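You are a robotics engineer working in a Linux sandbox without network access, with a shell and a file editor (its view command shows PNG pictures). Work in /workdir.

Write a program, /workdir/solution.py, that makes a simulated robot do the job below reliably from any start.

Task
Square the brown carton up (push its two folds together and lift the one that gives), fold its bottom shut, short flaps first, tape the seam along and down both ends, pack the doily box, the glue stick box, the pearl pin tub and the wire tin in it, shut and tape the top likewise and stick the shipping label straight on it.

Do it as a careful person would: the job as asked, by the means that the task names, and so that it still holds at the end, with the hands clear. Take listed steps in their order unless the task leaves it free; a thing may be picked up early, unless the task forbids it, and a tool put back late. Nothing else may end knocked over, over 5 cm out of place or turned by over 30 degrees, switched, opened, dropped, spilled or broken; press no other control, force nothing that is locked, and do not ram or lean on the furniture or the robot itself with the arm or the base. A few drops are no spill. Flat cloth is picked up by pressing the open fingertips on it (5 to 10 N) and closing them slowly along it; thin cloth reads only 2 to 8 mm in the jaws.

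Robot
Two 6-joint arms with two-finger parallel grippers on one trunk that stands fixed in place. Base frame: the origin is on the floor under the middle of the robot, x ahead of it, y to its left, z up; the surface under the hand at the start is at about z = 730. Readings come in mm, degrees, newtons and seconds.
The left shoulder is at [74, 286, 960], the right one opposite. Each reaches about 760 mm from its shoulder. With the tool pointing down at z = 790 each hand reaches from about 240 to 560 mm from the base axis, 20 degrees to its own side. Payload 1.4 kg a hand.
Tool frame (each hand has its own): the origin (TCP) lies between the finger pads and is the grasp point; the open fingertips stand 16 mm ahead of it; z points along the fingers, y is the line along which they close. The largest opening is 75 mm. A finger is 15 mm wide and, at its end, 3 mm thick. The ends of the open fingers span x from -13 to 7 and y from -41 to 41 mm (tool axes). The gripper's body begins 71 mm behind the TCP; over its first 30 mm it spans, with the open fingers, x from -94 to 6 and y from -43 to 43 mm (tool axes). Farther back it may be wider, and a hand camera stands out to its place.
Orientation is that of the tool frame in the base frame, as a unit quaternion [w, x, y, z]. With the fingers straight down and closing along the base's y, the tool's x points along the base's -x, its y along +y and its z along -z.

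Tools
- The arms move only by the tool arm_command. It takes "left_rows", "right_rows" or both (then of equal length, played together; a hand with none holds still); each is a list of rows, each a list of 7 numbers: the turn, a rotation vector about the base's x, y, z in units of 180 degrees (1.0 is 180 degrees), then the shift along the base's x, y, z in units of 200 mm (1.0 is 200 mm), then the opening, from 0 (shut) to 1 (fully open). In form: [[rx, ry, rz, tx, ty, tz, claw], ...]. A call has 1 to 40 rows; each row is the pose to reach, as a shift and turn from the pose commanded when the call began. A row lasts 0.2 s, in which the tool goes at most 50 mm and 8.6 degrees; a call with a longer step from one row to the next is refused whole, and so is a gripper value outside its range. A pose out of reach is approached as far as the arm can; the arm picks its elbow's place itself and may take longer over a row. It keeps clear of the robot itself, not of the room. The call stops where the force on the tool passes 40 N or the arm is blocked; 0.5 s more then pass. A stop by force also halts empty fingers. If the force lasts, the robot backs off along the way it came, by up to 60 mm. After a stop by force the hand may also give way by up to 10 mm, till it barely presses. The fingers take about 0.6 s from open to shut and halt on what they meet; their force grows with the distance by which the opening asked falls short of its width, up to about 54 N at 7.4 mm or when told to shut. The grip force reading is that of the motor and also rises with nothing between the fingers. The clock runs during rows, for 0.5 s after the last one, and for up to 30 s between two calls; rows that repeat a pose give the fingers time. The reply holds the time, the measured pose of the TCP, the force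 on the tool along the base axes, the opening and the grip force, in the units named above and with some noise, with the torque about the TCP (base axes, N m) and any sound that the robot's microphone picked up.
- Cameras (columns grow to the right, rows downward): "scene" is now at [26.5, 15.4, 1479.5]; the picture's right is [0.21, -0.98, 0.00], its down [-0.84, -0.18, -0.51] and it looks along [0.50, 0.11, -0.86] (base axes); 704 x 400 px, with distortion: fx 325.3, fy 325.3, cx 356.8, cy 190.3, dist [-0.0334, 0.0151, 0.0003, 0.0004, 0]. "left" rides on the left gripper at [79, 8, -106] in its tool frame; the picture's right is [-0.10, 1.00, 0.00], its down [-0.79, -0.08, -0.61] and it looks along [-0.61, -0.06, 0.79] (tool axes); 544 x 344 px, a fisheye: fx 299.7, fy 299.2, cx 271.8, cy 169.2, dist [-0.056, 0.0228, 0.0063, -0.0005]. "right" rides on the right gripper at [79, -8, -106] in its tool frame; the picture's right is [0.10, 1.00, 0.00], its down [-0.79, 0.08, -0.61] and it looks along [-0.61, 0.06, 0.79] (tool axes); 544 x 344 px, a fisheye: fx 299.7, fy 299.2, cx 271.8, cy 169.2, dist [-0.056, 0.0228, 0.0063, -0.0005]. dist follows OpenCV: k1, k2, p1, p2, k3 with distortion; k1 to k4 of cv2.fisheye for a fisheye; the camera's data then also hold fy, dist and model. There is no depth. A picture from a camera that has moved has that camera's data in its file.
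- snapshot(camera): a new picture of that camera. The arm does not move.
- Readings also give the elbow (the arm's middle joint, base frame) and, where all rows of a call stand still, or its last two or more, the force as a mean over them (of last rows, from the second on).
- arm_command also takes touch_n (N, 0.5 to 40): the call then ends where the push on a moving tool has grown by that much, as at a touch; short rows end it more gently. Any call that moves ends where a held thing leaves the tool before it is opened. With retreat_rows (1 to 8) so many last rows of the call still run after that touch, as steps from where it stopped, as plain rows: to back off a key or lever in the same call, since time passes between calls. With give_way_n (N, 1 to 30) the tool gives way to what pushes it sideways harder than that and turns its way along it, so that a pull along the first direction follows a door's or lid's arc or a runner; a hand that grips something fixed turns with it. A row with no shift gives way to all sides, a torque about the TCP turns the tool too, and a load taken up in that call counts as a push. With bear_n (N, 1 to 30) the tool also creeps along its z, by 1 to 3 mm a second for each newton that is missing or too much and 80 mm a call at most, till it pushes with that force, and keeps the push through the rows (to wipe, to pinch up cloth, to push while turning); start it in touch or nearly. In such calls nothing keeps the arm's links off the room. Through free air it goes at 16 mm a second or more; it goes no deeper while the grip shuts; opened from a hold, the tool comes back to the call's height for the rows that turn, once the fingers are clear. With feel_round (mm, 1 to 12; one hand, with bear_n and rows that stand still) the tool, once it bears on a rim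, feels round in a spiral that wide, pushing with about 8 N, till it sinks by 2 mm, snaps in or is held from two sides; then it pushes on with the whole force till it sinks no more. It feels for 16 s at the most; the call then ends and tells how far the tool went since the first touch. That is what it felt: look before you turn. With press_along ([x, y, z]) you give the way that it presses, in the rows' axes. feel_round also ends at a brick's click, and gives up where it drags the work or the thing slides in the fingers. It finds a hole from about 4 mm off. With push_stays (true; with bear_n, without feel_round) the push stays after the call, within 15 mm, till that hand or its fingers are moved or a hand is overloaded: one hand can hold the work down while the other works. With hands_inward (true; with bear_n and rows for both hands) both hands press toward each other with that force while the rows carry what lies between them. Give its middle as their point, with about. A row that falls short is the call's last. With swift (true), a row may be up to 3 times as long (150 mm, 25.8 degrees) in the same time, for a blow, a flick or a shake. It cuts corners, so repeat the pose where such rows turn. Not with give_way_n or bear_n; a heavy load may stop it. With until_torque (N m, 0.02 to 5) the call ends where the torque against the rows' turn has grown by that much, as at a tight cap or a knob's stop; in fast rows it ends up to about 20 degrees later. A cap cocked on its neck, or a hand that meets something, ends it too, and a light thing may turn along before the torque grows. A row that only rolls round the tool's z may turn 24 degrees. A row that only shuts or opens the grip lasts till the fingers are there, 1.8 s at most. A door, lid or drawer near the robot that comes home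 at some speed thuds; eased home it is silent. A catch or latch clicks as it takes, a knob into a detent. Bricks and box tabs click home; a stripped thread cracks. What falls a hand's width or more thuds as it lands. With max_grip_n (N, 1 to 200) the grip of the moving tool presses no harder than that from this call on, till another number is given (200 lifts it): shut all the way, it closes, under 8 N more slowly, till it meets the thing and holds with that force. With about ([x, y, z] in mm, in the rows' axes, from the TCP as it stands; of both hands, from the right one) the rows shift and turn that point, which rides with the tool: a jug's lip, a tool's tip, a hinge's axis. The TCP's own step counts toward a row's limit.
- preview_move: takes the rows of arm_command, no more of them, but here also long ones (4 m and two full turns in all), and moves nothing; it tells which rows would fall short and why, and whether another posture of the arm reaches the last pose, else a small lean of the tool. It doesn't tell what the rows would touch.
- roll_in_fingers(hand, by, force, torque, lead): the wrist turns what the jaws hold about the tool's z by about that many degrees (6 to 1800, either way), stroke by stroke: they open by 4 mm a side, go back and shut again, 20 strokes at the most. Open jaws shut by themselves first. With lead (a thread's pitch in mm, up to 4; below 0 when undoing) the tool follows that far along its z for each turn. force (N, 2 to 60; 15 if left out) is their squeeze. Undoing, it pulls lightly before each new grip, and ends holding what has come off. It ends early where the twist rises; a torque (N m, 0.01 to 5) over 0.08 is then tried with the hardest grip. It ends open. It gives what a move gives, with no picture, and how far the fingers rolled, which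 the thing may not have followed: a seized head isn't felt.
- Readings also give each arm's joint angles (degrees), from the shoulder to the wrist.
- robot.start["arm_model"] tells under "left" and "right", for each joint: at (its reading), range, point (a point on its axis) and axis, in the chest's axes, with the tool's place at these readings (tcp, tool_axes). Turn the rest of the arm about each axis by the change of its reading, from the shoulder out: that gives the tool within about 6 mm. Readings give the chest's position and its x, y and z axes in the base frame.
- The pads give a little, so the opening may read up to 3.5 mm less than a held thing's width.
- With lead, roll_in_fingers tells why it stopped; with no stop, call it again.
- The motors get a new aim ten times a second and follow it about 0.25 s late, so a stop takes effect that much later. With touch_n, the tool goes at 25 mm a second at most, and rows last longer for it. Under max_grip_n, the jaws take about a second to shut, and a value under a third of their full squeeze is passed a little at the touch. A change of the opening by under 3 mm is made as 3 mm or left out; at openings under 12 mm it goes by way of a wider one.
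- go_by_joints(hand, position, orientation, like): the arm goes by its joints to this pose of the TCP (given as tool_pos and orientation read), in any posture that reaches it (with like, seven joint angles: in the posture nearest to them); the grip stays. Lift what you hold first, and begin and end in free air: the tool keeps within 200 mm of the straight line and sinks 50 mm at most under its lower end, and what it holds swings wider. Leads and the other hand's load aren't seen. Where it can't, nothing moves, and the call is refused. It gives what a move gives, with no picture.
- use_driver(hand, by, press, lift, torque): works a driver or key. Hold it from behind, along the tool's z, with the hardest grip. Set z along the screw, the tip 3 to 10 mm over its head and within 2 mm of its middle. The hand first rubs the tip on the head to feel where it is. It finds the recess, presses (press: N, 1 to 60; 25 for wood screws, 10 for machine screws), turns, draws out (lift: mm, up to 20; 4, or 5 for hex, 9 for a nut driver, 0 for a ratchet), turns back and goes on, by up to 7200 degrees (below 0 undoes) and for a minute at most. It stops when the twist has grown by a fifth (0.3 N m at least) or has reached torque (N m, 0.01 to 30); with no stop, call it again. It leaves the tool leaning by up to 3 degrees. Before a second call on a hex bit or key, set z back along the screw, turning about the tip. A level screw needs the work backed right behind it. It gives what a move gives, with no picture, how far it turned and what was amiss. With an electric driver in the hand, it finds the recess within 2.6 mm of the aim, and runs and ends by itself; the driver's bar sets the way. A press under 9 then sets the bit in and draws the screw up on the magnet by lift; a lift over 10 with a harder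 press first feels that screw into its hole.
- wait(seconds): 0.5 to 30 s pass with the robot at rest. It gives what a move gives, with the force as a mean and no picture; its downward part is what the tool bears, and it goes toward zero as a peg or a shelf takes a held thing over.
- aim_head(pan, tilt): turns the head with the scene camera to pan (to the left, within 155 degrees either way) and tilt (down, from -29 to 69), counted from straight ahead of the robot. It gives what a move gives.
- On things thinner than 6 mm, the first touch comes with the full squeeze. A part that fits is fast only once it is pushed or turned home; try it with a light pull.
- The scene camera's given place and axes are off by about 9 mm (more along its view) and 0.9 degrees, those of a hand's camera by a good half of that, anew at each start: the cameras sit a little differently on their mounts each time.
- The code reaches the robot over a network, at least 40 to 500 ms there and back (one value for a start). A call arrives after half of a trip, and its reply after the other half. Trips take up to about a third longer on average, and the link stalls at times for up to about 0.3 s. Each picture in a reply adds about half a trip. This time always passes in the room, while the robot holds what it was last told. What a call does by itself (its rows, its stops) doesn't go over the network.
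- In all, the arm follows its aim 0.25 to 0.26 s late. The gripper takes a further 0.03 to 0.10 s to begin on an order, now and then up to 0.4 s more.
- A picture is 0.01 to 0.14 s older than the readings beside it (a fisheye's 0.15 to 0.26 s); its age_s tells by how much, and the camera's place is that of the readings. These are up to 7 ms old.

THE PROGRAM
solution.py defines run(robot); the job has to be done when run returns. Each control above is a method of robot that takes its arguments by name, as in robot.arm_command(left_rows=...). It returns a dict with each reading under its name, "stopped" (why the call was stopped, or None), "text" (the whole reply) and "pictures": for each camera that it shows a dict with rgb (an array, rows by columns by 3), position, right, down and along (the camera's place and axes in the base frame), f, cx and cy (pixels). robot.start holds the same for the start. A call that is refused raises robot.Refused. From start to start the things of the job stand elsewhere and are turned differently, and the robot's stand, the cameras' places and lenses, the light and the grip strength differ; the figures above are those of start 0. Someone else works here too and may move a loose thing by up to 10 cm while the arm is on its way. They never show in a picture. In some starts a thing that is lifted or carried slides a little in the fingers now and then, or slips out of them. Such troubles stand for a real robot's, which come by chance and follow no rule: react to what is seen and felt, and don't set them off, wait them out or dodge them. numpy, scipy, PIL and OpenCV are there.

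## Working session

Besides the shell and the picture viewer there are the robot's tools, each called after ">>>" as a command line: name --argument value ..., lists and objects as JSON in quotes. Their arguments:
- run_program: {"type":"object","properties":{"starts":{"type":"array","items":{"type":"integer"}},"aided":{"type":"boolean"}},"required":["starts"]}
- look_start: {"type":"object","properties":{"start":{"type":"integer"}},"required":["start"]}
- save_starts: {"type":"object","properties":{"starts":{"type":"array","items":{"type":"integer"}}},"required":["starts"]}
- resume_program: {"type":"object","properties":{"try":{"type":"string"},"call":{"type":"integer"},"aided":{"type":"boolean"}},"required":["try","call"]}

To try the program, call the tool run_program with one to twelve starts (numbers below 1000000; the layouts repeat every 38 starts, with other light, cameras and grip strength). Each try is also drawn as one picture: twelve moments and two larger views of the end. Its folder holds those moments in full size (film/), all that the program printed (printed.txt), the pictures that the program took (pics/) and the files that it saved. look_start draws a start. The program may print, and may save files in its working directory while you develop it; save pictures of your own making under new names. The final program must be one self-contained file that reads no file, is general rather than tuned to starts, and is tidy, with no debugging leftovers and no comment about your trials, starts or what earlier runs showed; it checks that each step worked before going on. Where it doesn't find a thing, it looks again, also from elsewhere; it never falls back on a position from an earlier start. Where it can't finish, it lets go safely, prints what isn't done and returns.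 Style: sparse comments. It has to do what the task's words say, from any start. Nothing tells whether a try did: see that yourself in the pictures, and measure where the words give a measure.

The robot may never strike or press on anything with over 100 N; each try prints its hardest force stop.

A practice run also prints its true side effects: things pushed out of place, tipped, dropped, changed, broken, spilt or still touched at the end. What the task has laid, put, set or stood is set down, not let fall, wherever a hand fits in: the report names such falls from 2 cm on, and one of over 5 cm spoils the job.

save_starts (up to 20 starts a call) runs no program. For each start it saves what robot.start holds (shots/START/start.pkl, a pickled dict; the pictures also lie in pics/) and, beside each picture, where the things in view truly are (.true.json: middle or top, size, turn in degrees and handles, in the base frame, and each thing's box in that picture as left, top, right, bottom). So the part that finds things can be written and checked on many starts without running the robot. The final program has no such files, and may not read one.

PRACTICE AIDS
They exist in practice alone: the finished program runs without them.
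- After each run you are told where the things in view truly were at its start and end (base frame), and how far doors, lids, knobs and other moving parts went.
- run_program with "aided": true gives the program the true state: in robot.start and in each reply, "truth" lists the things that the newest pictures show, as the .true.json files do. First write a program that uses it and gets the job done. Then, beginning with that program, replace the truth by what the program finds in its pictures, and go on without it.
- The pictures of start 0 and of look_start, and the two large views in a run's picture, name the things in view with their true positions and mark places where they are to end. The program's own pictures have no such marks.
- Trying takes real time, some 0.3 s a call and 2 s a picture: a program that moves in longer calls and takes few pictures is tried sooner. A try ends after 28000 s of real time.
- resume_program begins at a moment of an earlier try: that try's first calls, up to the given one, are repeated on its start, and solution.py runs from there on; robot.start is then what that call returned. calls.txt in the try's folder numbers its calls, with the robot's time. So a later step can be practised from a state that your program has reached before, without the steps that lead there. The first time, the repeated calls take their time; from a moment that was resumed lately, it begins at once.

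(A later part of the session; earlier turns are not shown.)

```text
!! #531 Upset the carton doesn't stand as it should standing:71<tape_seam:186
!! #535 Upset the carton doesn't stand as it should standing:71<tape_seam:186
!! #539 Upset the carton doesn't stand as it should standing:71<tape_seam:186
!! #543 Upset the carton doesn't stand as it should standing:71<tape_seam:186
!! #547 Upset the carton doesn't stand as it should standing:71<tape_seam:186
!! #551 Upset the carton doesn't stand as it should standing:71<tape_seam:186
!! #554 Stuck the carton doesn't stand as it should attempt:19
STUCK in 12 taping the top c[335, 179, 777] y-62 t90 bbf=90 btf=53 fbf=90 ftf=52 lbf=90 ltf=89 lw=87 rbf=90 rtf=91 | doily -28,-16,23 y1 t0 | glue -18,41,18 y1 t0 | pearl -1,-13,56 y82 t0

start 7028: the program ran to its end; ended at 382 s after 251 calls; force stops 0; side effects: none; picture: runs/153_start7028/film.png
truly, at the start (base frame, mm): brown carton middle [304.0, 9.0, 732.0], turned -79.0 degrees; doily box middle [443.0, 191.0, 746.0], turned 102.0 degrees; brown carton inside top [265.0, 1.0, 803.0], turned -79.0 degrees; glue stick box middle [357.0, 405.0, 741.0], turned -164.0 degrees; pearl pin tub middle [540.0, -205.0, 747.0], turned -62.0 degrees; wire tin middle [612.0, -267.0, 743.0], turned -94.0 degrees; shipping label middle [479.0, 343.0, 805.0], turned -90.0 degrees; teal tape gun middle [436.0, -415.0, 759.0], turned 21.0 degrees; label feeder middle [505.0, 343.0, 767.0], turned -90.0 degrees; brown carton left top flap middle [374.0, 53.0, 738.0], turned to 0.0 degrees (shut 90.0, open 0.0); brown carton left wall middle [298.0, 39.0, 738.0], turned to 2.0 degrees (shut 90.0, open 0.0); brown carton front top flap middle [383.0, 25.0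, 732.0], turned to 0.0 degrees (shut 90.0, open 0.0); brown carton left bottom flap middle [222.0, 24.0, 738.0], turned to 0.0 degrees (shut 90.0, open 0.0); brown carton front bottom flap middle [224.0, -7.0, 732.0], turned to 0.0 degrees (shut 90.0, open 0.0); brown carton back top flap middle [410.0, -113.0, 741.0], turned to 0.0 degrees (shut 90.0, open 0.0); brown carton right bottom flap middle [260.0, -173.0, 734.0], turned to -0.0 degrees (shut 90.0, open 0.0)
truly, at the end (base frame, mm): brown carton middle [383.0, 20.0, 732.0], turned -87.0 degrees; doily box middle [306.0, 269.0, 746.0], turned -156.0 degrees; brown carton inside top [344.0, 18.0, 803.0], turned -87.0 degrees; glue stick box middle [357.0, 405.0, 741.0], turned -164.0 degrees; pearl pin tub middle [496.0, -255.0, 747.0], turned -64.0 degrees; wire tin middle [612.0, -267.0, 743.0], turned -94.0 degrees; shipping label middle [479.0, 343.0, 805.0], turned -90.0 degrees; doily ruffle middle [214.0, 574.0, 769.0], turned 31.0 degrees; ribbon bow middle [320.0, 595.0, 762.0], turned 101.0 degrees; doily ruffle middle [132.0, 558.0, 769.0], turned -16.0 degrees; label feeder middle [505.0, 343.0, 767.0], turned -90.0 degrees; pick board middle [206.0, 617.0, 743.0], turned -79.0 degrees; doily ruffle middle [198.0, 659.0, 769.0], turned -110.0 degrees; doily ruffle middle [280.0, 675.0, 769.0], turned -63.0 degrees; teal tape gun middle [436.0, -415.0, 759.0], turned 21.0 degrees; brown carton right bottom flap middle [314.0, -153.0, 734.0], turned to -0.0 degrees (shut 90.0, open 0.0)
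truly, parts that move: brown carton left top flap turns from 90 (shut) to 0 (open) degrees: 0 at the start, 0 to 0 on the way, 0 at the end; brown carton left wall turns from 90 (shut) to 0 (open) degrees: 2 at the start, 2 to 2 on the way, 2 at the end; brown carton front top flap turns from 90 (shut) to 0 (open) degrees: 0 at the start, 0 to 0.1 on the way, 0.1 at the end; brown carton left bottom flap turns from 90 (shut) to 0 (open) degrees: 0 at the start, 0 to 0 on the way, 0 at the end; brown carton front bottom flap turns from 90 (shut) to 0 (open) degrees: 0 at the start, 0 to 0.1 on the way, 0.1 at the end; brown carton back top flap turns from 90 (shut) to 0 (open) degrees: 0 at the start, 0 to 0 on the way, 0 at the end; brown carton right bottom flap turns from 90 (shut) to 0 (open) degrees: -0 at the start, -0 to -0 on the way, -0 at the end; brown carton right wall turns from 90 (shut) to 0 (open) degrees: 2 at the start, 2 to 2 on the way, 2 at the end
!! #97 Upset the pearl pin tub has moved confirm:140<take:62
!! #112 Upset the pearl pin tub isn't in the fingers pick:81<take:64
!! #152 Upset the pearl pin tub has moved confirm:140<take:62
!! #167 Upset the pearl pin tub isn't in the fingers pick:81<take:64
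!! #178 Upset the pearl pin tub has moved confirm:140<take:62
!! #193 Upset the pearl pin tub isn't in the fingers pick:81<take:64
!! #204 Upset the pearl pin tub has moved confirm:140<take:62
!! #218 Upset the pearl pin tub isn't in the fingers pick:81<take:64
!! #232 Upset the pearl pin tub isn't in the fingers pick:81<take:64
!! #246 Upset the pearl pin tub isn't in the fingers pick:81<take:64
!! #251 Stuck the pearl pin tub isn't in the fingers attempt:19
STUCK in 1 squaring the carton up c[383, 20, 732] y-87 t0 lw=2

start 7029: the program ran to its end; ended at 1012 s after 586 calls; force stops 0; side effects: none; picture: runs/153_start7029/film.png
truly, at the start (base frame, mm): brown carton middle [374.0, -62.0, 732.0], turned -79.0 degrees; doily box middle [461.0, 132.0, 746.0], turned -40.0 degrees; brown carton inside top [335.0, -69.0, 803.0], turned -79.0 degrees; glue stick box middle [486.0, 372.0, 741.0], turned 38.0 degrees; pearl pin tub middle [612.0, -283.0, 747.0], turned -78.0 degrees; wire tin middle [753.0, -391.0, 743.0], turned -34.0 degrees; shipping label middle [549.0, 273.0, 805.0], turned -90.0 degrees; doily ruffle middle [285.0, 504.0, 769.0], turned 31.0 degrees; ribbon bow middle [390.0, 524.0, 762.0], turned 101.0 degrees; doily ruffle middle [351.0, 604.0, 769.0], turned -63.0 degrees; doily ruffle middle [268.0, 588.0, 769.0], turned -110.0 degrees; doily ruffle middle [202.0, 488.0, 769.0], turned -16.0 degrees; pick board middle [277.0, 546.0, 743.0], turned -79.0 degrees; doily ruffle middle [186.0, 572.0, 769.0], turned -157.0 degrees; brown carton right bottom flap middle [331.0, -243.0, 734.0], turned to -0.0 degrees (shut 90.0, open 0.0); teal tape gun middle [507.0, -485.0, 759.0], turned 21.0 degrees
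truly, at the end (base frame, mm): brown carton middle [474.0, -3.0, 777.0], turned -49.0 degrees; shipping label middle [404.0, -64.0, 825.0], turned -138.0 degrees; doily ruffle middle [285.0, 504.0, 769.0], turned 31.0 degrees; doily ruffle middle [202.0, 488.0, 769.0], turned -16.0 degrees; ribbon bow middle [390.0, 524.0, 762.0], turned 101.0 degrees; doily ruffle middle [268.0, 588.0, 769.0], turned -110.0 degrees; doily ruffle middle [186.0, 572.0, 769.0], turned -157.0 degrees; pick board middle [277.0, 546.0, 743.0], turned -79.0 degrees; doily ruffle middle [351.0, 604.0, 769.0], turned -63.0 degrees; teal tape gun middle [504.0, -486.0, 759.0], turned 21.0 degrees; label feeder middle [575.0, 273.0, 767.0], turned -90.0 degrees; brown carton back wall middle [371.0, -103.0, 777.0], turned to 92.7 degrees (shut 90.0, open 0.0); brown carton back top flap middle [398.0, -79.0, 823.0], turned to 90.1 degrees (shut 90.0, open 0.0); brown carton right top flap middle [465.0, -103.0, 819.0], turned to 89.8 degrees (shut 90.0, open 0.0); brown carton right wall middle [490.0, -129.0, 777.0], turned to 87.3 degrees (shut 90.0, open 0.0)
truly, parts that move: brown carton right bottom flap turns from 90 (shut) to 0 (open) degrees: -0 at the start, -0 to 162.1 on the way, 89.7 at the end; brown carton back bottom flap turns from 90 (shut) to 0 (open) degrees: 0 at the start, -1.3 to 90.3 on the way, 90 at the end; brown carton left wall turns from 90 (shut) to 0 (open) degrees: 2 at the start, 2 to 135 on the way, 87.3 at the end; brown carton left top flap turns from 90 (shut) to 0 (open) degrees: 0 at the start, -5.3 to 96.6 on the way, 89.8 at the end; brown carton left bottom flap turns from 90 (shut) to 0 (open) degrees: 0 at the start, -5.2 to 96.9 on the way,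 89.7 at the end; brown carton front top flap turns from 90 (shut) to 0 (open) degrees: 0 at the start, -1.4 to 90.3 on the way, 90.2 at the end; brown carton front bottom flap turns from 90 (shut) to 0 (open) degrees: 0 at the start, -0.3 to 90.4 on the way, 90 at the end; brown carton back wall turns from 90 (shut) to 0 (open) degrees: 178 at the start, 45 to 178 on the way, 92.7 at the end
!! #72 Upset the doily box has moved confirm:140<take:62
  #227 take_gun:95<tape_seam:190  R [ 480.8 -536.7  849. ] F[ 0.2  0.1 -0.2] o0.0  stopped in row 5 (right hand): the held thing left the tool; the commanded pose is now the measured one 
!! #227 Upset stopped in row 5 (right hand): the held thing left the tool; the commanded pose is now the measured one take_gun:95<tape_seam:190
@310 taped [1.0, 1.0, 1.0] 0.3s
@534 taped [0.99, 1.0, 1.0] 0.3s
  ~ label -0.784820556640625 1.0233725761772854
== done call 586 t1012 c[474, -3, 777] y-49 t90 bbf=90 btf=90 fbf=90 ftf=90 lbf=90 ltf=90 lw=87 rbf=90 rtf=90 | doily -21,-8,23 y5 t0 | glue -20,49,18 y4 t0 | pearl -1,-0,56 y32 t0 | wire -55,-8,52 y-51 t0 | shipping -3,-21,95 y-89 t0

start 7030: the program ran to its end; ended at 1029 s after 529 calls; force stops 0; side effects: none; picture: runs/153_start7030/film.png
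truly, at the start (base frame, mm): brown carton middle [324.0, -78.0, 732.0], turned -70.0 degrees; doily box middle [226.0, 128.0, 746.0], turned -132.0 degrees; brown carton inside top [286.0, -91.0, 803.0], turned -70.0 degrees; glue stick box middle [236.0, 282.0, 741.0], turned 23.0 degrees; pearl pin tub middle [581.0, -277.0, 747.0], turned -10.0 degrees; wire tin middle [639.0, -344.0, 743.0], turned -171.0 degrees; shipping label middle [521.0, 232.0, 805.0], turned -92.0 degrees; teal tape gun middle [451.0, -472.0, 759.0], turned 24.0 degrees; brown carton left wall middle [313.0, -49.0, 738.0], turned to 2.0 degrees (shut 90.0, open 0.0); brown carton left bottom flap middle [241.0, -75.0, 738.0], turned to 0.0 degrees (shut 90.0, open 0.0); brown carton left top flap middle [386.0, -23.0, 738.0], turned to 0.0 degrees (shut 90.0, open 0.0); brown carton front bottom flap middle [247.0, -105.0, 732.0], turned to 0.0 degrees (shut 90.0, open 0.0); brown carton front top flap middle [400.0, -50.0, 732.0], turned to 0.0 degrees (shut 90.0, open 0.0); brown carton right bottom flap middle [308.0, -264.0, 734.0], turned to -0.0 degrees (shut 90.0, open 0.0); brown carton back bottom flap middle [294.0, -237.0, 741.0], turned to 0.0 degrees (shut 90.0, open 0.0); label feeder middle [547.0, 231.0, 767.0], turned -92.0 degrees
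truly, at the end (base frame, mm): brown carton middle [475.0, -12.0, 777.0], turned -52.0 degrees; shipping label middle [403.0, -63.0, 825.0], turned -144.0 degrees; doily ruffle middle [214.0, 504.0, 769.0], turned 31.0 degrees; ribbon bow middle [320.0, 524.0, 762.0], turned 101.0 degrees; doily ruffle middle [132.0, 488.0, 769.0], turned -16.0 degrees; doily ruffle middle [280.0, 604.0, 769.0], turned -63.0 degrees; doily ruffle middle [198.0, 588.0, 769.0], turned -110.0 degrees; pick board middle [206.0, 546.0, 743.0], turned -79.0 degrees; teal tape gun middle [449.0, -472.0, 759.0], turned 24.0 degrees; label feeder middle [547.0, 231.0, 767.0], turned -92.0 degrees; brown carton back wall middle [366.0, -105.0, 777.0], turned to 92.7 degrees (shut 90.0, open 0.0); brown carton back top flap middle [394.0, -83.0, 823.0], turned to 90.1 degrees (shut 90.0, open 0.0); brown carton right top flap middle [460.0, -112.0, 819.0], turned to 90.1 degrees (shut 90.0, open 0.0); brown carton right wall middle [483.0, -139.0, 777.0], turned to 87.3 degrees (shut 90.0, open 0.0)
truly, parts that move: brown carton left wall turns from 90 (shut) to 0 (open) degrees: 2 at the start, 2 to 135 on the way, 87.3 at the end; brown carton left bottom flap turns from 90 (shut) to 0 (open) degrees: 0 at the start, -5 to 97.2 on the way, 89.7 at the end; brown carton left top flap turns from 90 (shut) to 0 (open) degrees: 0 at the start, -5.6 to 95.4 on the way, 89.8 at the end; brown carton front bottom flap turns from 90 (shut) to 0 (open) degrees: 0 at the start, 0 to 90.5 on the way, 90 at the end; brown carton front top flap turns from 90 (shut) to 0 (open) degrees: 0 at the start, -1.3 to 90.4 on the way, 90.1 at the end; brown carton right bottom flap turns from 90 (shut) to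 0 (open) degrees: -0 at the start, -0 to 161.7 on the way, 89.7 at the end; brown carton back bottom flap turns from 90 (shut) to 0 (open) degrees: 0 at the start, -1.3 to 90.3 on the way, 90 at the end; brown carton right wall turns from 90 (shut) to 0 (open) degrees: 2 at the start, 2 to 89.9 on the way, 87.3 at the end
@265 taped [1.0, 1.0, 1.0] 0.3s
@477 taped [1.0, 1.0, 1.0] 0.3s
  ~ label -3.66778564453125 1.0077908587257618
== done call 529 t1028 c[475, -12, 777] y-52 t90 bbf=90 btf=90 fbf=90 ftf=90 lbf=90 ltf=90 lw=87 rbf=90 rtf=90 | doily -18,-4,23 y6 t0 | glue -11,54,18 y7 t0 | pearl 2,0,56 y84 t0 | wire -49,-6,52 y-25 t0 | shipping -8,-16,95 y88 t0

start 7031: the program ran to its end; ended at 993 s after 552 calls; force stops 0; side effects: none; picture: runs/153_start7031/film.png
truly, at the start (base frame, mm): brown carton middle [374.0, -62.0, 732.0], turned -79.0 degrees; doily box middle [421.0, 171.0, 746.0], turned 13.0 degrees; brown carton inside top [335.0, -69.0, 803.0], turned -79.0 degrees; glue stick box middle [384.0, 356.0, 741.0], turned 84.0 degrees; pearl pin tub middle [769.0, -385.0, 747.0], turned 51.0 degrees; wire tin middle [683.0, -338.0, 743.0], turned -94.0 degrees; shipping label middle [549.0, 273.0, 805.0], turned -90.0 degrees; teal tape gun middle [507.0, -485.0, 759.0], turned 21.0 degrees; brown carton left wall middle [369.0, -32.0, 738.0], turned to 2.0 degrees (shut 90.0, open 0.0); brown carton left bottom flap middle [293.0, -47.0, 738.0], turned to 0.0 degrees (shut 90.0, open 0.0); brown carton left top flap middle [445.0, -17.0, 738.0], turned to 0.0 degrees (shut 90.0, open 0.0); brown carton front bottom flap middle [294.0, -77.0, 732.0], turned to 0.0 degrees (shut 90.0, open 0.0); brown carton front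 top flap middle [454.0, -46.0, 732.0], turned to 0.0 degrees (shut 90.0, open 0.0); brown carton right bottom flap middle [331.0, -243.0, 734.0], turned to -0.0 degrees (shut 90.0, open 0.0); label feeder middle [575.0, 273.0, 767.0], turned -90.0 degrees; brown carton back bottom flap middle [321.0, -215.0, 741.0], turned to 0.0 degrees (shut 90.0, open 0.0)
truly, at the end (base frame, mm): brown carton middle [474.0, -9.0, 777.0], turned -52.0 degrees; shipping label middle [400.0, -65.0, 825.0], turned -144.0 degrees; doily ruffle middle [285.0, 504.0, 769.0], turned 31.0 degrees; doily ruffle middle [202.0, 488.0, 769.0], turned -16.0 degrees; ribbon bow middle [390.0, 524.0, 762.0], turned 101.0 degrees; doily ruffle middle [268.0, 588.0, 769.0], turned -110.0 degrees; doily ruffle middle [186.0, 572.0, 769.0], turned -157.0 degrees; pick board middle [277.0, 546.0, 743.0], turned -79.0 degrees; doily ruffle middle [351.0, 604.0, 769.0], turned -63.0 degrees; teal tape gun middle [504.0, -487.0, 759.0], turned 22.0 degrees; label feeder middle [575.0, 273.0, 767.0], turned -90.0 degrees; brown carton back wall middle [365.0, -103.0, 777.0], turned to 92.7 degrees (shut 90.0, open 0.0); brown carton back top flap middle [393.0, -81.0, 823.0], turned to 90.1 degrees (shut 90.0, open 0.0); brown carton right top flap middle [459.0, -109.0, 819.0], turned to 89.8 degrees (shut 90.0, open 0.0); brown carton right wall middle [483.0, -136.0, 777.0], turned to 87.3 degrees (shut 90.0, open 0.0)
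truly, parts that move: brown carton left wall turns from 90 (shut) to 0 (open) degrees: 2 at the start, 2 to 135 on the way, 87.3 at the end; brown carton left bottom flap turns from 90 (shut) to 0 (open) degrees: 0 at the start, -5.2 to 98 on the way, 89.7 at the end; brown carton left top flap turns from 90 (shut) to 0 (open) degrees: 0 at the start, -5.5 to 98.5 on the way, 89.8 at the end; brown carton front bottom flap turns from 90 (shut) to 0 (open) degrees: 0 at the start, -0.6 to 90.5 on the way, 90 at the end; brown carton front top flap turns from 90 (shut) to 0 (open) degrees: 0 at the start, -1.3 to 90.3 on the way, 90.2 at the end; brown carton right bottom flap turns from 90 (shut) to 0 (open) degrees: -0 at the start, -0 to 162.5 on the way, 89.7 at the end; brown carton back bottom flap turns from 90 (shut) to 0 (open) degrees: 0 at the start, -1.5 to 90.4 on the way, 90 at the end; brown carton back wall turns from 90 (shut) to 0 (open) degrees: 178 at the start, 45 to 178 on the way, 92.7 at the end
!! #186 Upset the pearl pin tub has moved confirm:140<take:62
@284 taped [1.0, 1.0, 1.0] 0.3s
@498 taped [1.0, 1.0, 1.0] 0.3s
  ~ label -2.3859405517578125 1.0106186518928901
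== done call 552 t993 c[474, -9, 777] y-52 t90 bbf=90 btf=90 fbf=90 ftf=90 lbf=90 ltf=90 lw=87 rbf=90 rtf=90 | doily -20,-10,23 y6 t0 | glue -23,48,18 y8 t3 | pearl -0,-4,56 y66 t0 | wire -53,-10,52 y21 t0 | shipping -5,-21,95 y88 t0
```

```bash
cd /workdir; ls; ls dev; wc -l dev/*.py; cat dev/lg.sh; ls tries 2>/dev/null | tail -5
```

```text
build.py
dev
dev_bak_100
dev_bak_106
dev_bak_125
dev_bak_126
dev_bak_133
dev_bak_137
dev_bak_146
dev_bak_150
dev_bak_152
fallback_125.py
fallback_141.py
final.py
full.py
old
pics
runs
shots
solution.py
start0
tmp
__pycache__
core.py
crops.py
dbg.py
eyes.py
glare.py
hm.py
job.py
lg.sh
lights.py
main.py
mask.py
montage.py
overlay.py
pack.py
room.py
see.py
shapes.py
sub.py
t_kin.py
t_views.py
tape.py
truecam.py
vision.py
walls.py
worth.sh
   477 dev/core.py
    11 dev/crops.py
   274 dev/dbg.py
   217 dev/eyes.py
    12 dev/glare.py
    16 dev/hm.py
   355 dev/job.py
    30 dev/lights.py
   303 dev/main.py
     9 dev/mask.py
    23 dev/montage.py
    24 dev/overlay.py
   314 dev/pack.py
    83 dev/room.py
    13 dev/see.py
   250 dev/shapes.py
     2 dev/sub.py
    15 dev/t_kin.py
     6 dev/t_views.py
   221 dev/tape.py
    31 dev/truecam.py
   138 dev/vision.py
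    18 dev/walls.py
  2842 total
#!/bin/bash
# lg.sh RUN_START from to [pattern] : log lines between call numbers
d=$(ls -d /workdir/runs/${1/_/_start}); awk -v a=$2 -v b=$3 '{ if (match($0,/[#@][0-9]+/)) n=substr($0,RSTART+1,RLENGTH-1)+0; if (n>=a && n<=b) print }' $d/log.txt | grep -E "${4:-.}" | cut -c1-${W:-200}
```

```bash
cd /workdir/dev; cat main.py
```

```text
from pack import *


class Job(Folder, Taper, Packer, Labeller):
    def __init__(self, rig):
        super().__init__(rig, Eyes(rig))
        self.carton = None  # its place and skew when last seen
        self.gun_home = self.gun_park = None
        self.gathered = set()

    def attempt(self, step, *args, times=10):
        """Runs a step again, from a fresh look, as often as it is upset."""
        for _ in range(times):
            try:
                return step(*args)
            except Upset as upset:
                reason = str(upset)
                self.withdraw()
        raise Stuck(reason)

    def withdraw(self):
        """Puts down what is held, frees the fingers and brings both hands home."""
        rig = self.rig
        for back in (25, 0, -20):
            try:
                rig.wait(1.5)
                if self.held and rig.opening(HAND_FOR[self.held[0]]) > SIZE[self.held[0]][1] - 8:
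                    h, (c, way) = HAND_FOR[self.held[0]], self.eyes.places[self.held[0]]
                    p, R = self.holding(c, way)
                    rig.follow({h: [rig.eased(h, p + Z * max(25, rig.aim[h][0][2] - p[2]), R), (p + Z * 25, R)]})
                    self.set_down(c, way, 25)
                self.held = None
                if self.hold and rig.opening('right') > 10:
                    rig.rise('right', 80)
                    self.park_gun()
                self.hold_gun(None)
                rig.follow({h: [(*rig.pose(h), min(75, rig.opening(h) + 12))] * 2 for h in HANDS}, max_grip_n=200)
                rig.follow({h: [rig.eased(h, p + (Z * 30 - R[:, 2] * back) * share, R, 6) if p[2] < 990 else (p, R) for share in (0.3, 1)]
                            for h in HANDS for p, R in [rig.aim[h]]}, step=12)
                return self.home()
            except Upset:
                continue

    def fitted(self, shape, view, loose=()):
        """A shape of the carton fitted to the picture, near its last place or else wherever there is card."""
        eyes = self.eyes
        found = eyes.carton(shape, [self.carton], loose, view)
        if found[4] < 0.6:
            c, yaw, skew = self.carton
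            middle = corners(shape(*self.carton, *[loose][:len(loose) > 0])).mean(0)
            blobs = [at for at, _ in view.blobs('card', middle[2] - TABLE, 1500) if eyes.on_table(at)]
            for at in blobs:
                guesses = [(c + (at - middle) * [1, 1, 0], yaw + more, skew) for more in (-30, 0, 30)]
                guesses += [(c, yaw, other) for other in (2, 30, 80) if shape is lying]
                found = max(found, eyes.carton(shape, guesses, loose, view), key=lambda fit: fit[4])
        return found

    def see(self, shape, loose=()):
        """Looks whether the carton has this shape, and keeps its place if so."""
        found = self.fitted(shape, self.eyes.look(), loose)
        if found[4] < (0.3 if self.snagged or self.half_shut else 0.45):
            return None
        self.carton = found[:3]
        return found

    def standing(self, level, flaps, goal=None):
        """Where the upright carton is; it is brought to the goal first if it stands far from that."""
        for _ in range(3):
            found = self.see(lambda c, yaw, skew, flaps: upright(c, yaw, skew, level, flaps), flaps)
            if not found:
                raise Upset("the carton doesn't stand as it should")
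            c, yaw, skew = self.carton
            self.eyes.places[CARTON] = c, yaw
            if goal is None or (apart((c, yaw), (goal, YAW)) < (vec(15, 6) if goal is FINISH else vec(26, 9))).all():
                return found
            self.slide(c, yaw, goal, level - 40, lambda: self.eyes.expect(lambda *at: upright(*at, level, flaps), c, yaw, skew))
            self.carton = goal, YAW, skew
            self.home()
        raise Upset("the carton can't be brought to its place")

    def at_packing(self, name):
        """The prisms that will stand about when this item is packed."""
        gone = list(BED)[:list(BED).index(name) + 1]
        gun = prisms(GUN, *self.gun_park or self.gun_home)
        return np.vstack([self.eyes.blocks(*gone, GUN, FLAT, CARTON), gun, prisms(CARTON, PACKING, YAW)])

    def make_way(self, zone, gather=False):
        """Moves the items out of the zone; with gather, also those that couldn't be taken from straight above."""
        eyes = self.eyes
        items = [name for name in SIZE if name in eyes.places]
        eyes.survey(items)
        for last in (False, True):
            for name in sorted(items, key=lambda name: eyes.places[name][0][0]):
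                inside = gaps(footprint(prisms(name, *eyes.places[name])), zone).min() < 10
                if inside or gather and name not in self.gathered and not self.grasps(name, *eyes.places[name], UPRIGHT, self.at_packing(name)):
                    if self.relocate(name, zone, self.at_packing(name)):
                        self.gathered.add(name)
                    elif inside and last:
                        raise (Upset if self.draw_out(name) else Stuck)(f"the {name} can't be moved out of the way")

    def get_ready(self):
        eyes = self.eyes
        self.home()
        eyes.survey([FLAT])
        eyes.calibrate()
        eyes.survey([FLAT, GUN, LABEL, POSTER, *SIZE])
        self.gun_home = eyes.places[GUN]
        self.carton = *eyes.places[FLAT], 2.0

    def squaring_place(self):
        """Near the usual one, with room for the hands beside what must stay where it is."""
        fixed = footprint(self.eyes.blocks(FLAT, *SIZE))
        spots = [(SQUARING[0] + vec(x, y, 0), SQUARING[1] + more) for x in (0, -12, 12) for y in range(0, 121, 10) for more in (0, -6, 6)]
        return max(spots, key=lambda at: 4 * min(gaps(fixed, squaring_zone(*at, 58)).min(), 14) - np.dot(apart(at, SQUARING), (0.3, 1)))

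    def square(self):
        eyes = self.eyes
        for _ in range(5):
            if not self.see(lying):
                raise Stuck("the carton doesn't lie as it should")
            c, yaw, skew = self.carton
            eyes.places[FLAT] = c, yaw
            if skew > 55:
                return
            goal = self.squaring_place()
            way = [prisms(FLAT, c + (goal[0] - c) * t, yaw + (goal[1] - yaw) * t) for t in (0.25, 0.5, 0.75)]
            self.make_way(np.vstack([*way, squaring_zone(*goal, 35), turning_zone()]))
            if (apart((c, yaw), goal) < vec(16, 6)).all():
                self.square_up(c, yaw)
                self.carton = c, yaw, 80.0
            else:
                self.slide_flat(c, yaw, *goal)
                self.carton = *goal, 2.0
            self.home()
        raise Stuck("the carton can't be squared up")

    def stand(self):
        self.eyes.places.pop(FLAT, None)
        if self.see(lying):
            c, yaw, skew = self.carton
            self.stand_up(c, yaw, TALL, BENCH, lambda: self.eyes.expect(lying, c, yaw, skew))
            self.home()
        self.carton = BENCH, YAW, 85.0
        self.standing(TALL, OPEN)

    def shut_flaps(self, level, goal):
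        self.shut(*self.standing(level, OPEN, goal)[:3], level)
        self.home()
        self.carton = *self.carton[:2], 90.0
        self.standing(level, SPRUNG)

    def park(self):
        """Gets the gun to lie, out of the carton's way, so that it can be taken with the grip for taping."""
        eyes = self.eyes
        for _ in range(6):
            gun, lie = eyes.find(GUN), eyes.lies[GUN]
            fixed = eyes.blocks(GUN, *SIZE)
            if self.gun_park and (apart(gun, self.gun_park) < vec(18, 6)).all():
                if lie == GUN:
                    return
                self.take_gun(FLIPPING_GRIP)
                self.flip_gun(gun[1])
                self.lay_gun(self.gun_park)
            elif grips := self.gun_grips(gun, lie, fixed):
                self.gun_park, grip = self.parking(self.gun_park or gun, grips)
                hands = under([gun_grip(gun, grip), gun_grip(self.gun_park, TAPING_GRIP)], 35)
                self.make_way(np.vstack([prisms(GUN, *self.gun_park), prisms(lie, *self.gun_park), hands, turning_zone()]), gather=True)
                self.take_gun(grip)
                self.carry_gun(self.gun_park)
                self.lay_gun(self.gun_park)
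            elif plan := self.drag_plan(GUN, vec(*prisms(lie, *gun)[1, :2], TABLE + 57), lambda *at: self.gun_grips(at, lie, fixed), fixed):
                way = [prisms(lie, gun[0] + plan[-1] * t, gun[1]) for t in np.linspace(0.2, 1, 5)]
                self.make_way(np.vstack([*way, turning_zone()]))
                self.drag(GUN, *plan)
            else:
                break
            self.home()
        raise Stuck("the tape gun can't be got at")

    def park_gun(self):
        p, R = gun_grip(self.gun_park, self.hold)
        self.rig.move('right', *self.rig.eased('right', p + Z * 200, R, 6), carrying=True)
        self.lay_gun(self.gun_park)

    def tape_seam(self, level, goal):
        self.standing(level, SHUT if self.cut == level else SPRUNG)
        self.park()
        if self.cut != level:
            c, yaw, _, flaps, _ = self.standing(level, SPRUNG, goal)
            self.take_gun(TAPING_GRIP)
            self.tape(c, yaw, level, flaps)
            self.park_gun()
            self.home()
        if min(self.taped(*self.standing(level, SHUT)[:2], level)) < 0.75:
            self.cut = None
            raise Upset("the tape doesn't run along the whole seam and down both ends")

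    def turn_over(self):
        eyes = self.eyes

        def on_end(*at):
            return upright(*at, TALL, SHUT)

        for _ in range(10):
            view = eyes.look()
            (c, yaw, skew, _, agreement), shape = max(((self.fitted(shape, view), shape) for shape in (on_end, tipped)),
                                                      key=lambda fit: fit[0][4])
            if agreement < 0.45:
                raise Stuck("the carton doesn't stand as it should")
            self.carton = c, yaw, skew
            if shape is on_end and seam_share(view, c, yaw, TALL) < 0.5:
                return
            check = partial(eyes.expect, shape, c, yaw, skew)
            due, height = (BENCH, 105) if shape is on_end else (HALFWAY, 73)
            if (apart((c, yaw), (due, YAW)) > vec(26, 9)).any():
                self.slide(c, yaw, due, height, check)
            elif shape is on_end:
                self.tip(c, yaw, check)
                due = HALFWAY
            else:
                self.stand_up(c, yaw, LOW, PACKING, check)
                due = PACKING
            self.carton = due, YAW, 90.0
            self.home()
        raise Stuck("the carton can't be turned over")

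    def pack(self, name):
        eyes = self.eyes
        for _ in range(6):
            c, yaw, skew = self.standing(LOW, OPEN, PACKING)[:3]
            beside = eyes.note(eyes.look(), name) and gaps(eyes.places[name][0], prisms(CARTON, c, yaw)) > 12
            if not beside and self.packed(name, c, yaw):
                if self.stowed == name or not self.retrieve(name, c, yaw):
                    return eyes.places.pop(name)
            elif ways := self.grasps(name, *(eyes.places[name] if beside else eyes.find(name)), UPRIGHT, eyes.blocks(name)):
                self.take(name, *ways[0])
            elif self.relocate(name, prisms(CARTON, c, yaw), eyes.blocks(name)) or self.draw_out(name):
                continue
            else:
                break
            self.stow(c, yaw, partial(eyes.expect, lambda *at: upright(*at, LOW, OPEN), c, yaw, skew))
            if self.packed(name, c, yaw):
                return eyes.places.pop(name)
        raise Stuck(f"the {name} can't be brought into the carton")

    def return_gun(self):
        eyes = self.eyes
        self.park()
        blocks = eyes.blocks(GUN)
        for grip in self.gun_grips(eyes.places[GUN], GUN, blocks):
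            if self.gun_fits(self.gun_home, grip, blocks) >= 0:
                self.take_gun(grip)
                self.carry_gun(self.gun_home)
                self.lay_gun(self.gun_home)
                self.home()
                if (apart(eyes.find(GUN), self.gun_home) > vec(25, 12)).any():
                    raise Upset("the tape gun isn't back at its place")
                return

    def label(self):
        eyes = self.eyes
        for _ in range(4):
            turned, share = paper_on(eyes.look(), *self.standing(LOW, SHUT)[:2])
            trace('label', turned, share)
            if share > 0.3:
                if share < 0.85 or abs(turned) > 8:
                    raise Stuck("the label doesn't lie straight on the carton")
                return
            self.standing(LOW, SHUT, FINISH)
            eyes.find(LABEL)
            hold = self.take_label()
            self.see(lambda *at: upright(*at, LOW, SHUT))
            self.lay_label(self.carton[0], self.carton[1] - 2, hold)
            self.home()
        raise Stuck("the label can't be brought onto the carton")

    def steps(self):
        return [('finding the things', self.get_ready),
                ('squaring the carton up', self.square),
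                ('standing the carton up', self.stand),
                ('folding the bottom shut', self.shut_flaps, TALL, BENCH),
                ('getting the tape gun ready', self.park),
                ('taping the bottom', self.tape_seam, TALL, BENCH),
                ('turning the carton over', self.turn_over),
                *((f'packing the {name}', self.pack, name) for name in BED),
                ('folding the top shut', self.shut_flaps, LOW, FINISH),
                ('taping the top', self.tape_seam, LOW, FINISH),
                ('sticking the label on', self.label),
                ('putting the tape gun back', self.return_gun)]


def run(robot):
    job = Job(Rig(robot))
    steps = job.steps()
    for k, (_, *step) in enumerate(steps):
        try:
            job.attempt(*step)
        except Exception as reason:
            with suppress(Exception):
                job.withdraw()
            print(f'Stopped: {reason}. Not done:', ', '.join(step[0] for step in steps[k:]))
            return
    print('The carton is packed, taped and labelled.')
```

```bash
cd /workdir/dev; cat tape.py
```

```text
from job import *

# In the gun's frame, whose origin is its middle at the handle's height.
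ROLLER, ROLL, GUN_CENTRE = vec(140.5, -49.5, 0), vec(36.5, 10, 0), vec(20, -5, 0)
TAPING_GRIP = vec(-50, -17, 2), down(180, -20)
FLIPPING_GRIP, FLIPPED_GRIP = (vec(-105, 17, 1), down(0, 40)), (vec(-105, -17, 1), down(180, -25))
FLIPPING = vec(420, -430, 1040)
HANDLE, GUN_WEIGHT = 29.0, 4.3


def gun_grip(gun, grip):
    """The right hand's pose on the gun, which lies at this place."""
    T = turn(Z, gun[1])
    return gun[0] + Z * HANDLE + T @ grip[0], T @ grip[1]


def seam_share(view, c, yaw, level):
    """How much of the seam shows tape."""
    right, _, area = view.inside('tape', c + block(0, 0, 190, 20, level + 2, level + 2) @ turn(Z, yaw).T)
    return right / area


def leg_share(view, c, yaw, level, side):
    """How much of the lane down an end wall has a stronger colour than the card beside it."""
    def warmth(*across):
        pts = [[(side * (LENGTH / 2 + BOARD), y, level - depth) for y in across] for depth in range(8, 34, 3)]
        px = view.cam.project(c + np.array(pts) @ turn(Z, yaw).T)
        return np.median(map_coordinates(view.cam.warmth, px.T[::-1], order=1), 0)

    return np.mean(warmth(*range(-12, 13, 3)) > 1.12 * np.median(warmth(*range(-60, -39, 3))))


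class Taper(Dragger):
    hold = None  # the tool's pose in the gun's frame while the gun is in the hand
    cut = None  # the level of the seam whose tape was cut off last

    def gun_fits(self, gun, grip, blocks, lie=GUN, heights=(0, 70)):
        p, R = gun_grip(gun, grip)
        return self.fits('right', [(p + Z * up, R) for up in heights], 55, np.vstack([blocks, prisms(lie, *gun)[1:]]))

    def gun_grips(self, gun, lie, blocks):
        """The grips by which the gun can be lifted from this place, the best first."""
        if footprint(prisms(lie, *gun))[:, 0].min() < 168:
            return []
        across = -17 if lie == GUN else 17
        grips = [(self.gun_fits(gun, (vec(x, across, 1), down(way, pitch)), blocks, lie), abs(x) / 2 + abs(pitch - usual) / 3,
                  vec(x, across, 1), down(way, pitch))
                 for x, (way, usual), pitch in product((-60, -80, -100), ((0, 25), (180, -20)), (-20, -5, 10, 25, 40, 55))]
        return [g[2:] for g in sorted(grips, key=lambda g: g[1] - g[0]) if g[0] >= 0]

    def parking(self, near, grips):
        """A place near this one where the gun can be laid down with one of these grips and taken for taping; and that grip."""
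        eyes = self.eyes
        fixed = eyes.blocks(GUN, CARTON, FLAT, *SIZE)
        avoid = np.vstack([turning_zone(), fixed])
        items = [footprint(prisms(name, *eyes.places[name])) for name in SIZE if name in eyes.places]
        inside = room_in(eyes.extent)
        spots = []
        for way, x, y in product((64, 72, 56), range(300, 661, 20), range(-600, -219, 20)):
            roll = vec(x, y, TABLE)
            park = roll - turn(Z, way) @ ROLL, way
            body = prisms(GUN, *park)
            if inside[cells(roll)] > 48 and gaps(footprint(body), avoid).min() > 14:
                spots.append((np.linalg.norm(roll - near[0] - turn(Z, near[1]) @ ROLL) + abs(way - 64) * 2
                              + 70 * sum(gaps(p, body).min() < 18 for p in items), park))
        parks = [park for _, park in sorted(spots, key=lambda s: s[0])
                 if min(self.rig.kin['right'].margin(p + Z * up, R) for p, R in [gun_grip(park, TAPING_GRIP)] for up in (0, 80, 150)) > 7]
        lie = eyes.lies[GUN]
        if lie != GUN:
            parks = [park for park in parks
                     if self.gun_fits(park, FLIPPING_GRIP, fixed, lie) > 6 and self.gun_fits(park, FLIPPED_GRIP, fixed) > 6]
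        for grip, park in product(grips, parks):
            if self.gun_fits(park, grip, fixed, lie, (0, 80, 150)) > 3:
                return park, grip
        raise Stuck('there is no room to turn the tape gun round')

    def take_gun(self, grip):
        rig, eyes = self.rig, self.eyes
        p, R = gun_grip(eyes.places[GUN], grip)
        high = 150 if gaps(np.linspace(rig.aim['right'][0], p + Z * 150, 9), eyes.blocks(GUN)).min() > 90 else 240
        rig.follow({'right': [(*rig.eased('right', p + Z * high, R, 6), 70), (p + Z * 55, R)]}, step=45, spin=8)
        c, yaw = gun = eyes.confirm('right', GUN)
        p, R = gun_grip(gun, grip)
        if not rig.feel('right', [(p + rig.lag('right') * [1, 1, 0], R, 55)], 15, 8):
            rig.settle('right', p, step=4, touch_n=15)
        if rig.pose('right')[0][2] > p[2] + 8:
            raise Upset("the hand met something over the gun's handle")
        rig.grip('right', 0)
        if not 12 < rig.opening('right') < 30:
            raise Upset("the gun's handle isn't in the fingers")
        p, R = rig.pose('right')
        T = turn(Z, bearing(R[:, 1]) - bearing(grip[1][:, 1]))
        at = T.T @ (p - c - Z * HANDLE)
        self.hold_gun((vec(at[0], grip[0][1], at[2]), T.T @ R))
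        rig.move('right', p + Z * 70, R, step=15, carrying=True)

    def hold_gun(self, grip):
        self.hold = grip
        self.rig.kin['right'].load = (GUN_WEIGHT, grip[1].T @ (GUN_CENTRE - grip[0])) if grip else (0.0, 0 * Z)

    def carry_gun(self, gun):
        """Brings the gun over a place, high enough for what stands on the way."""
        rig = self.rig
        start, goal = rig.aim['right'], gun_grip(gun, self.hold)
        body = (footprint(prisms(self.eyes.lies[GUN], Z * TABLE, 0), 40) - Z * (TABLE + HANDLE) - self.hold[0]) @ self.hold[1]
        for up in (70, 130, 190, 250):
            ends = [(p * [1, 1, 0] + Z * (goal[0][2] + up), R) for p, R in (start, goal)]
            way = [rig.kin['right'].between(*ends, t) for t in np.linspace(0, 1, 12)]
            if min(gaps(p + body @ R.T, self.eyes.blocks(GUN)).min() for p, R in way) > 12:
                break
        rig.follow({'right': [rig.eased('right', *end, 3) for end in ends]}, carrying=True)

    def flip_gun(self, yaw):
        """Lets the upturned gun swing down between the loosened fingers, and brings it up on their other side."""
        rig = self.rig
        out = bearing(FLIPPING - rig.kin['right'].base)
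        rig.follow({'right': [(rig.aim['right'][0] + Z * 70, down(yaw - 15, 35)), (FLIPPING, down(out, 25))]}, carrying=True)
        for force in (36, 24, 15, 9):
            rig.grip('right', 0, force)
            rig.wait(0.8)
        rig.move('right', FLIPPING, down(out, 73), spin=4)
        rig.wait(1)
        rig.grip('right', 0)
        if rig.opening('right') < 12:
            raise Upset('the gun has slipped out')
        self.hold_gun((self.hold[0] * [1, -1, 1], FLIPPED_GRIP[1]))
        self.eyes.lies[GUN] = GUN
        swing = ((0, 55, -10), (0.15, 40, -35), (0.3, 28, -60), (0.5, 15, -95), (0.7, 0, -130), (1, -25, -170))
        rig.follow({'right': [(FLIPPING + Z * up, down(out + (yaw - 180 - out) * t, pitch)) for t, pitch, up in swing]},
                   spin=5, carrying=True)

    def lay_gun(self, gun):
        rig = self.rig
        p, R = gun_grip(gun, self.hold)
        rig.follow({'right': [(p + Z * 70, R), (p + Z * 46, R), (p + Z * 22, R)]}, step=22, carrying=True)
        rig.feel('right', [(p + rig.lag('right') * [1, 1, 0], R)], 15, 8)
        self.hold_gun(None)
        self.eyes.places[GUN] = gun
        rig.move('right', *rig.pose('right'))
        rig.grip('right', 55)
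        rig.rise('right', 90, step=20)

    def tape(self, c, yaw, level, flaps):
        """Runs the gun up the right wall, along the seam and down the left wall, while the left hand holds the carton."""
        rig = self.rig
        u, v = axes(yaw)
        top = c + Z * (level + BOARD / 2)
        end = LENGTH / 2 + BOARD + 13
        low, offset = -55 if level == TALL else -45, 0.0

        def gun(along, up, tilt, force=0 * Z):
            x = -tilted(Z, -u, tilt)
            G = np.column_stack([x, cross(-v, x), -v])
            at = top + u * (along + np.interp(along, (-end, end), (0.4, 1)) * offset) + Z * up
            return self.press('right', at + G @ (self.hold[0] - ROLLER), G @ self.hold[1], force, at)

        def roller():
            p, R = rig.pose('right')
            return turn(Z, -yaw) @ (p + R @ self.hold[1].T @ (ROLLER - self.hold[0]) - top)

        def across(up, force=0 * Z, slant=0, aside=0):
            R, tip = turn(u, -slant) @ down(yaw, 42), top - u * 65 + v * aside + Z * up
            return *self.press('left', tip - R[:, 2] * 16 - R[:, 0] * 7, R, force, tip), 56 + slant

        def beside(up, force=0 * Z):
            R, tip = down(yaw, 44, -35), top - u * 55 + v * 58 + Z * up
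            return *self.press('left', tip - R[:, 2] * 16, R, force, tip), 0

        def draw(holder, *way):
            rig.follow({'right': [gun(*w) for w in way],
                        'left': [holder(rest, -Z * 14 - 0.8 * u * np.dot(w[3], u)) for w in way]}, step=7, carrying=True)

        rig.shift('right', Z * 70, carrying=True)
        rig.follow({'left': [across(130)]}, step=40)
        self.eyes.expect(lambda *at: upright(*at, level, flaps), c, yaw, 90)
        # The far finger sweeps in from the side, so that it catches its flap however far that has sprung back.
        rig.follow({'left': [across(up, slant=15, aside=aside) for up, aside in ((90, 22), (58, 22), (58, 0))]}, step=20)
        rig.follow({'left': [across(up, -Z * f, slant) for up, f, slant in ((35, 2, 6), (15, 10, 0), (9, 14, 0))]}, step=8)
        rest, rig.heard = 9 + self.bear('left', 20), ''
        rig.follow({'right': [gun(end + 70, 60, -5), gun(end + 35, low, -10)]}, carrying=True)
        draw(across, (end + 12, low, -10, 0 * Z), (end, low, -10, -u * 6))
        offset = np.clip(roller()[0] + 5 - end, -14, 8)  # the wall tells where the roller truly is
        trace('wall', roller(), rig.force('right') @ u)
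        draw(across, (end, -15, -10, -u * 6), (end, -5, -8, -u * 2), (end - 2, 8, -3, 0 * Z), (end - 10, 18, 3, 0 * Z))
        for inward in (30, 46):
            draw(across, (end - inward + 8, 18, 6, 0 * Z), (end - inward, 18, 8, 0 * Z), (end - inward - 2, 13, 10, -Z * 6))
            trace('top', roller(), rig.force('right'))
            if roller()[2] > 3:
                break
        draw(across, (15, 13, 10, -Z * 6))
        if 'rip' not in rig.heard:
            raise Upset("the tape doesn't unwind")
        p, R = across(50)[:2]
        rig.follow({'left': [across(0), across(25), (p - u * 30 + v * 30, R), beside(45)]}, step=14)
        rig.follow({'left': [beside(12), beside(7, -Z * 14)]}, step=8)
        rest = 7 + self.bear('left', 16)
        draw(beside, (-50, 13, 22, -Z * 6), (-85, 13, 32, -Z * 6))
        low += (sunk := np.clip(roller()[2] - 11, -8, 8))
        draw(beside, (-96, 13, 36, -Z * 5), (-106, 13, 41, -Z * 4), (-end - 3, 12, 46, 0 * Z), (-end - 12, -2, 51, 0 * Z),
             (-end - 8, sunk - 21, 55, 0 * Z))
        draw(beside, (-end, sunk - 21, 55, u * 5))
        draw(beside, (-end, low, 55, u * 5))
        trace('left wall', roller(), rig.force('right') @ u, sunk)
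        # Tilting the gun back brings its blade onto the tape.
        for tilt in (48, 42, 36, 30):
            draw(beside, (-end, low, tilt, u * 4))
        draw(beside, (-end - 25, low, 30, 0 * Z))
        self.cut = level
        rig.follow({'left': [beside(0), beside(40), rig.eased('left', beside(70)[0] + v * 70 - u * 20, beside(70)[1])]})
        self.home('left')
        rig.follow({'right': [gun(-end - 25, 40, 20), gun(0, 70, 10), gun(200, 70, 0)]}, carrying=True)

    def taped(self, c, yaw, level):
        """The shares of the seam and of the lanes down the left and the right wall that show tape."""
        shares = [seam_share(self.eyes.look(), c, yaw, level)]
        for h, along, across, way in (('left', -188, 0, 0), ('right', 170, -40, 140)):
            p = c + turn(Z, yaw) @ vec(along, across, level + 35)
            self.rig.follow({h: [(*self.rig.eased(h, p + Z * up, down(yaw + way, 15)), 75) for up in (60, 0)]}, step=45, spin=8)
            shares.append(leg_share(self.eyes.view(h), c, yaw, level, SIDE[h]))
            self.home(h)
        return shares
```

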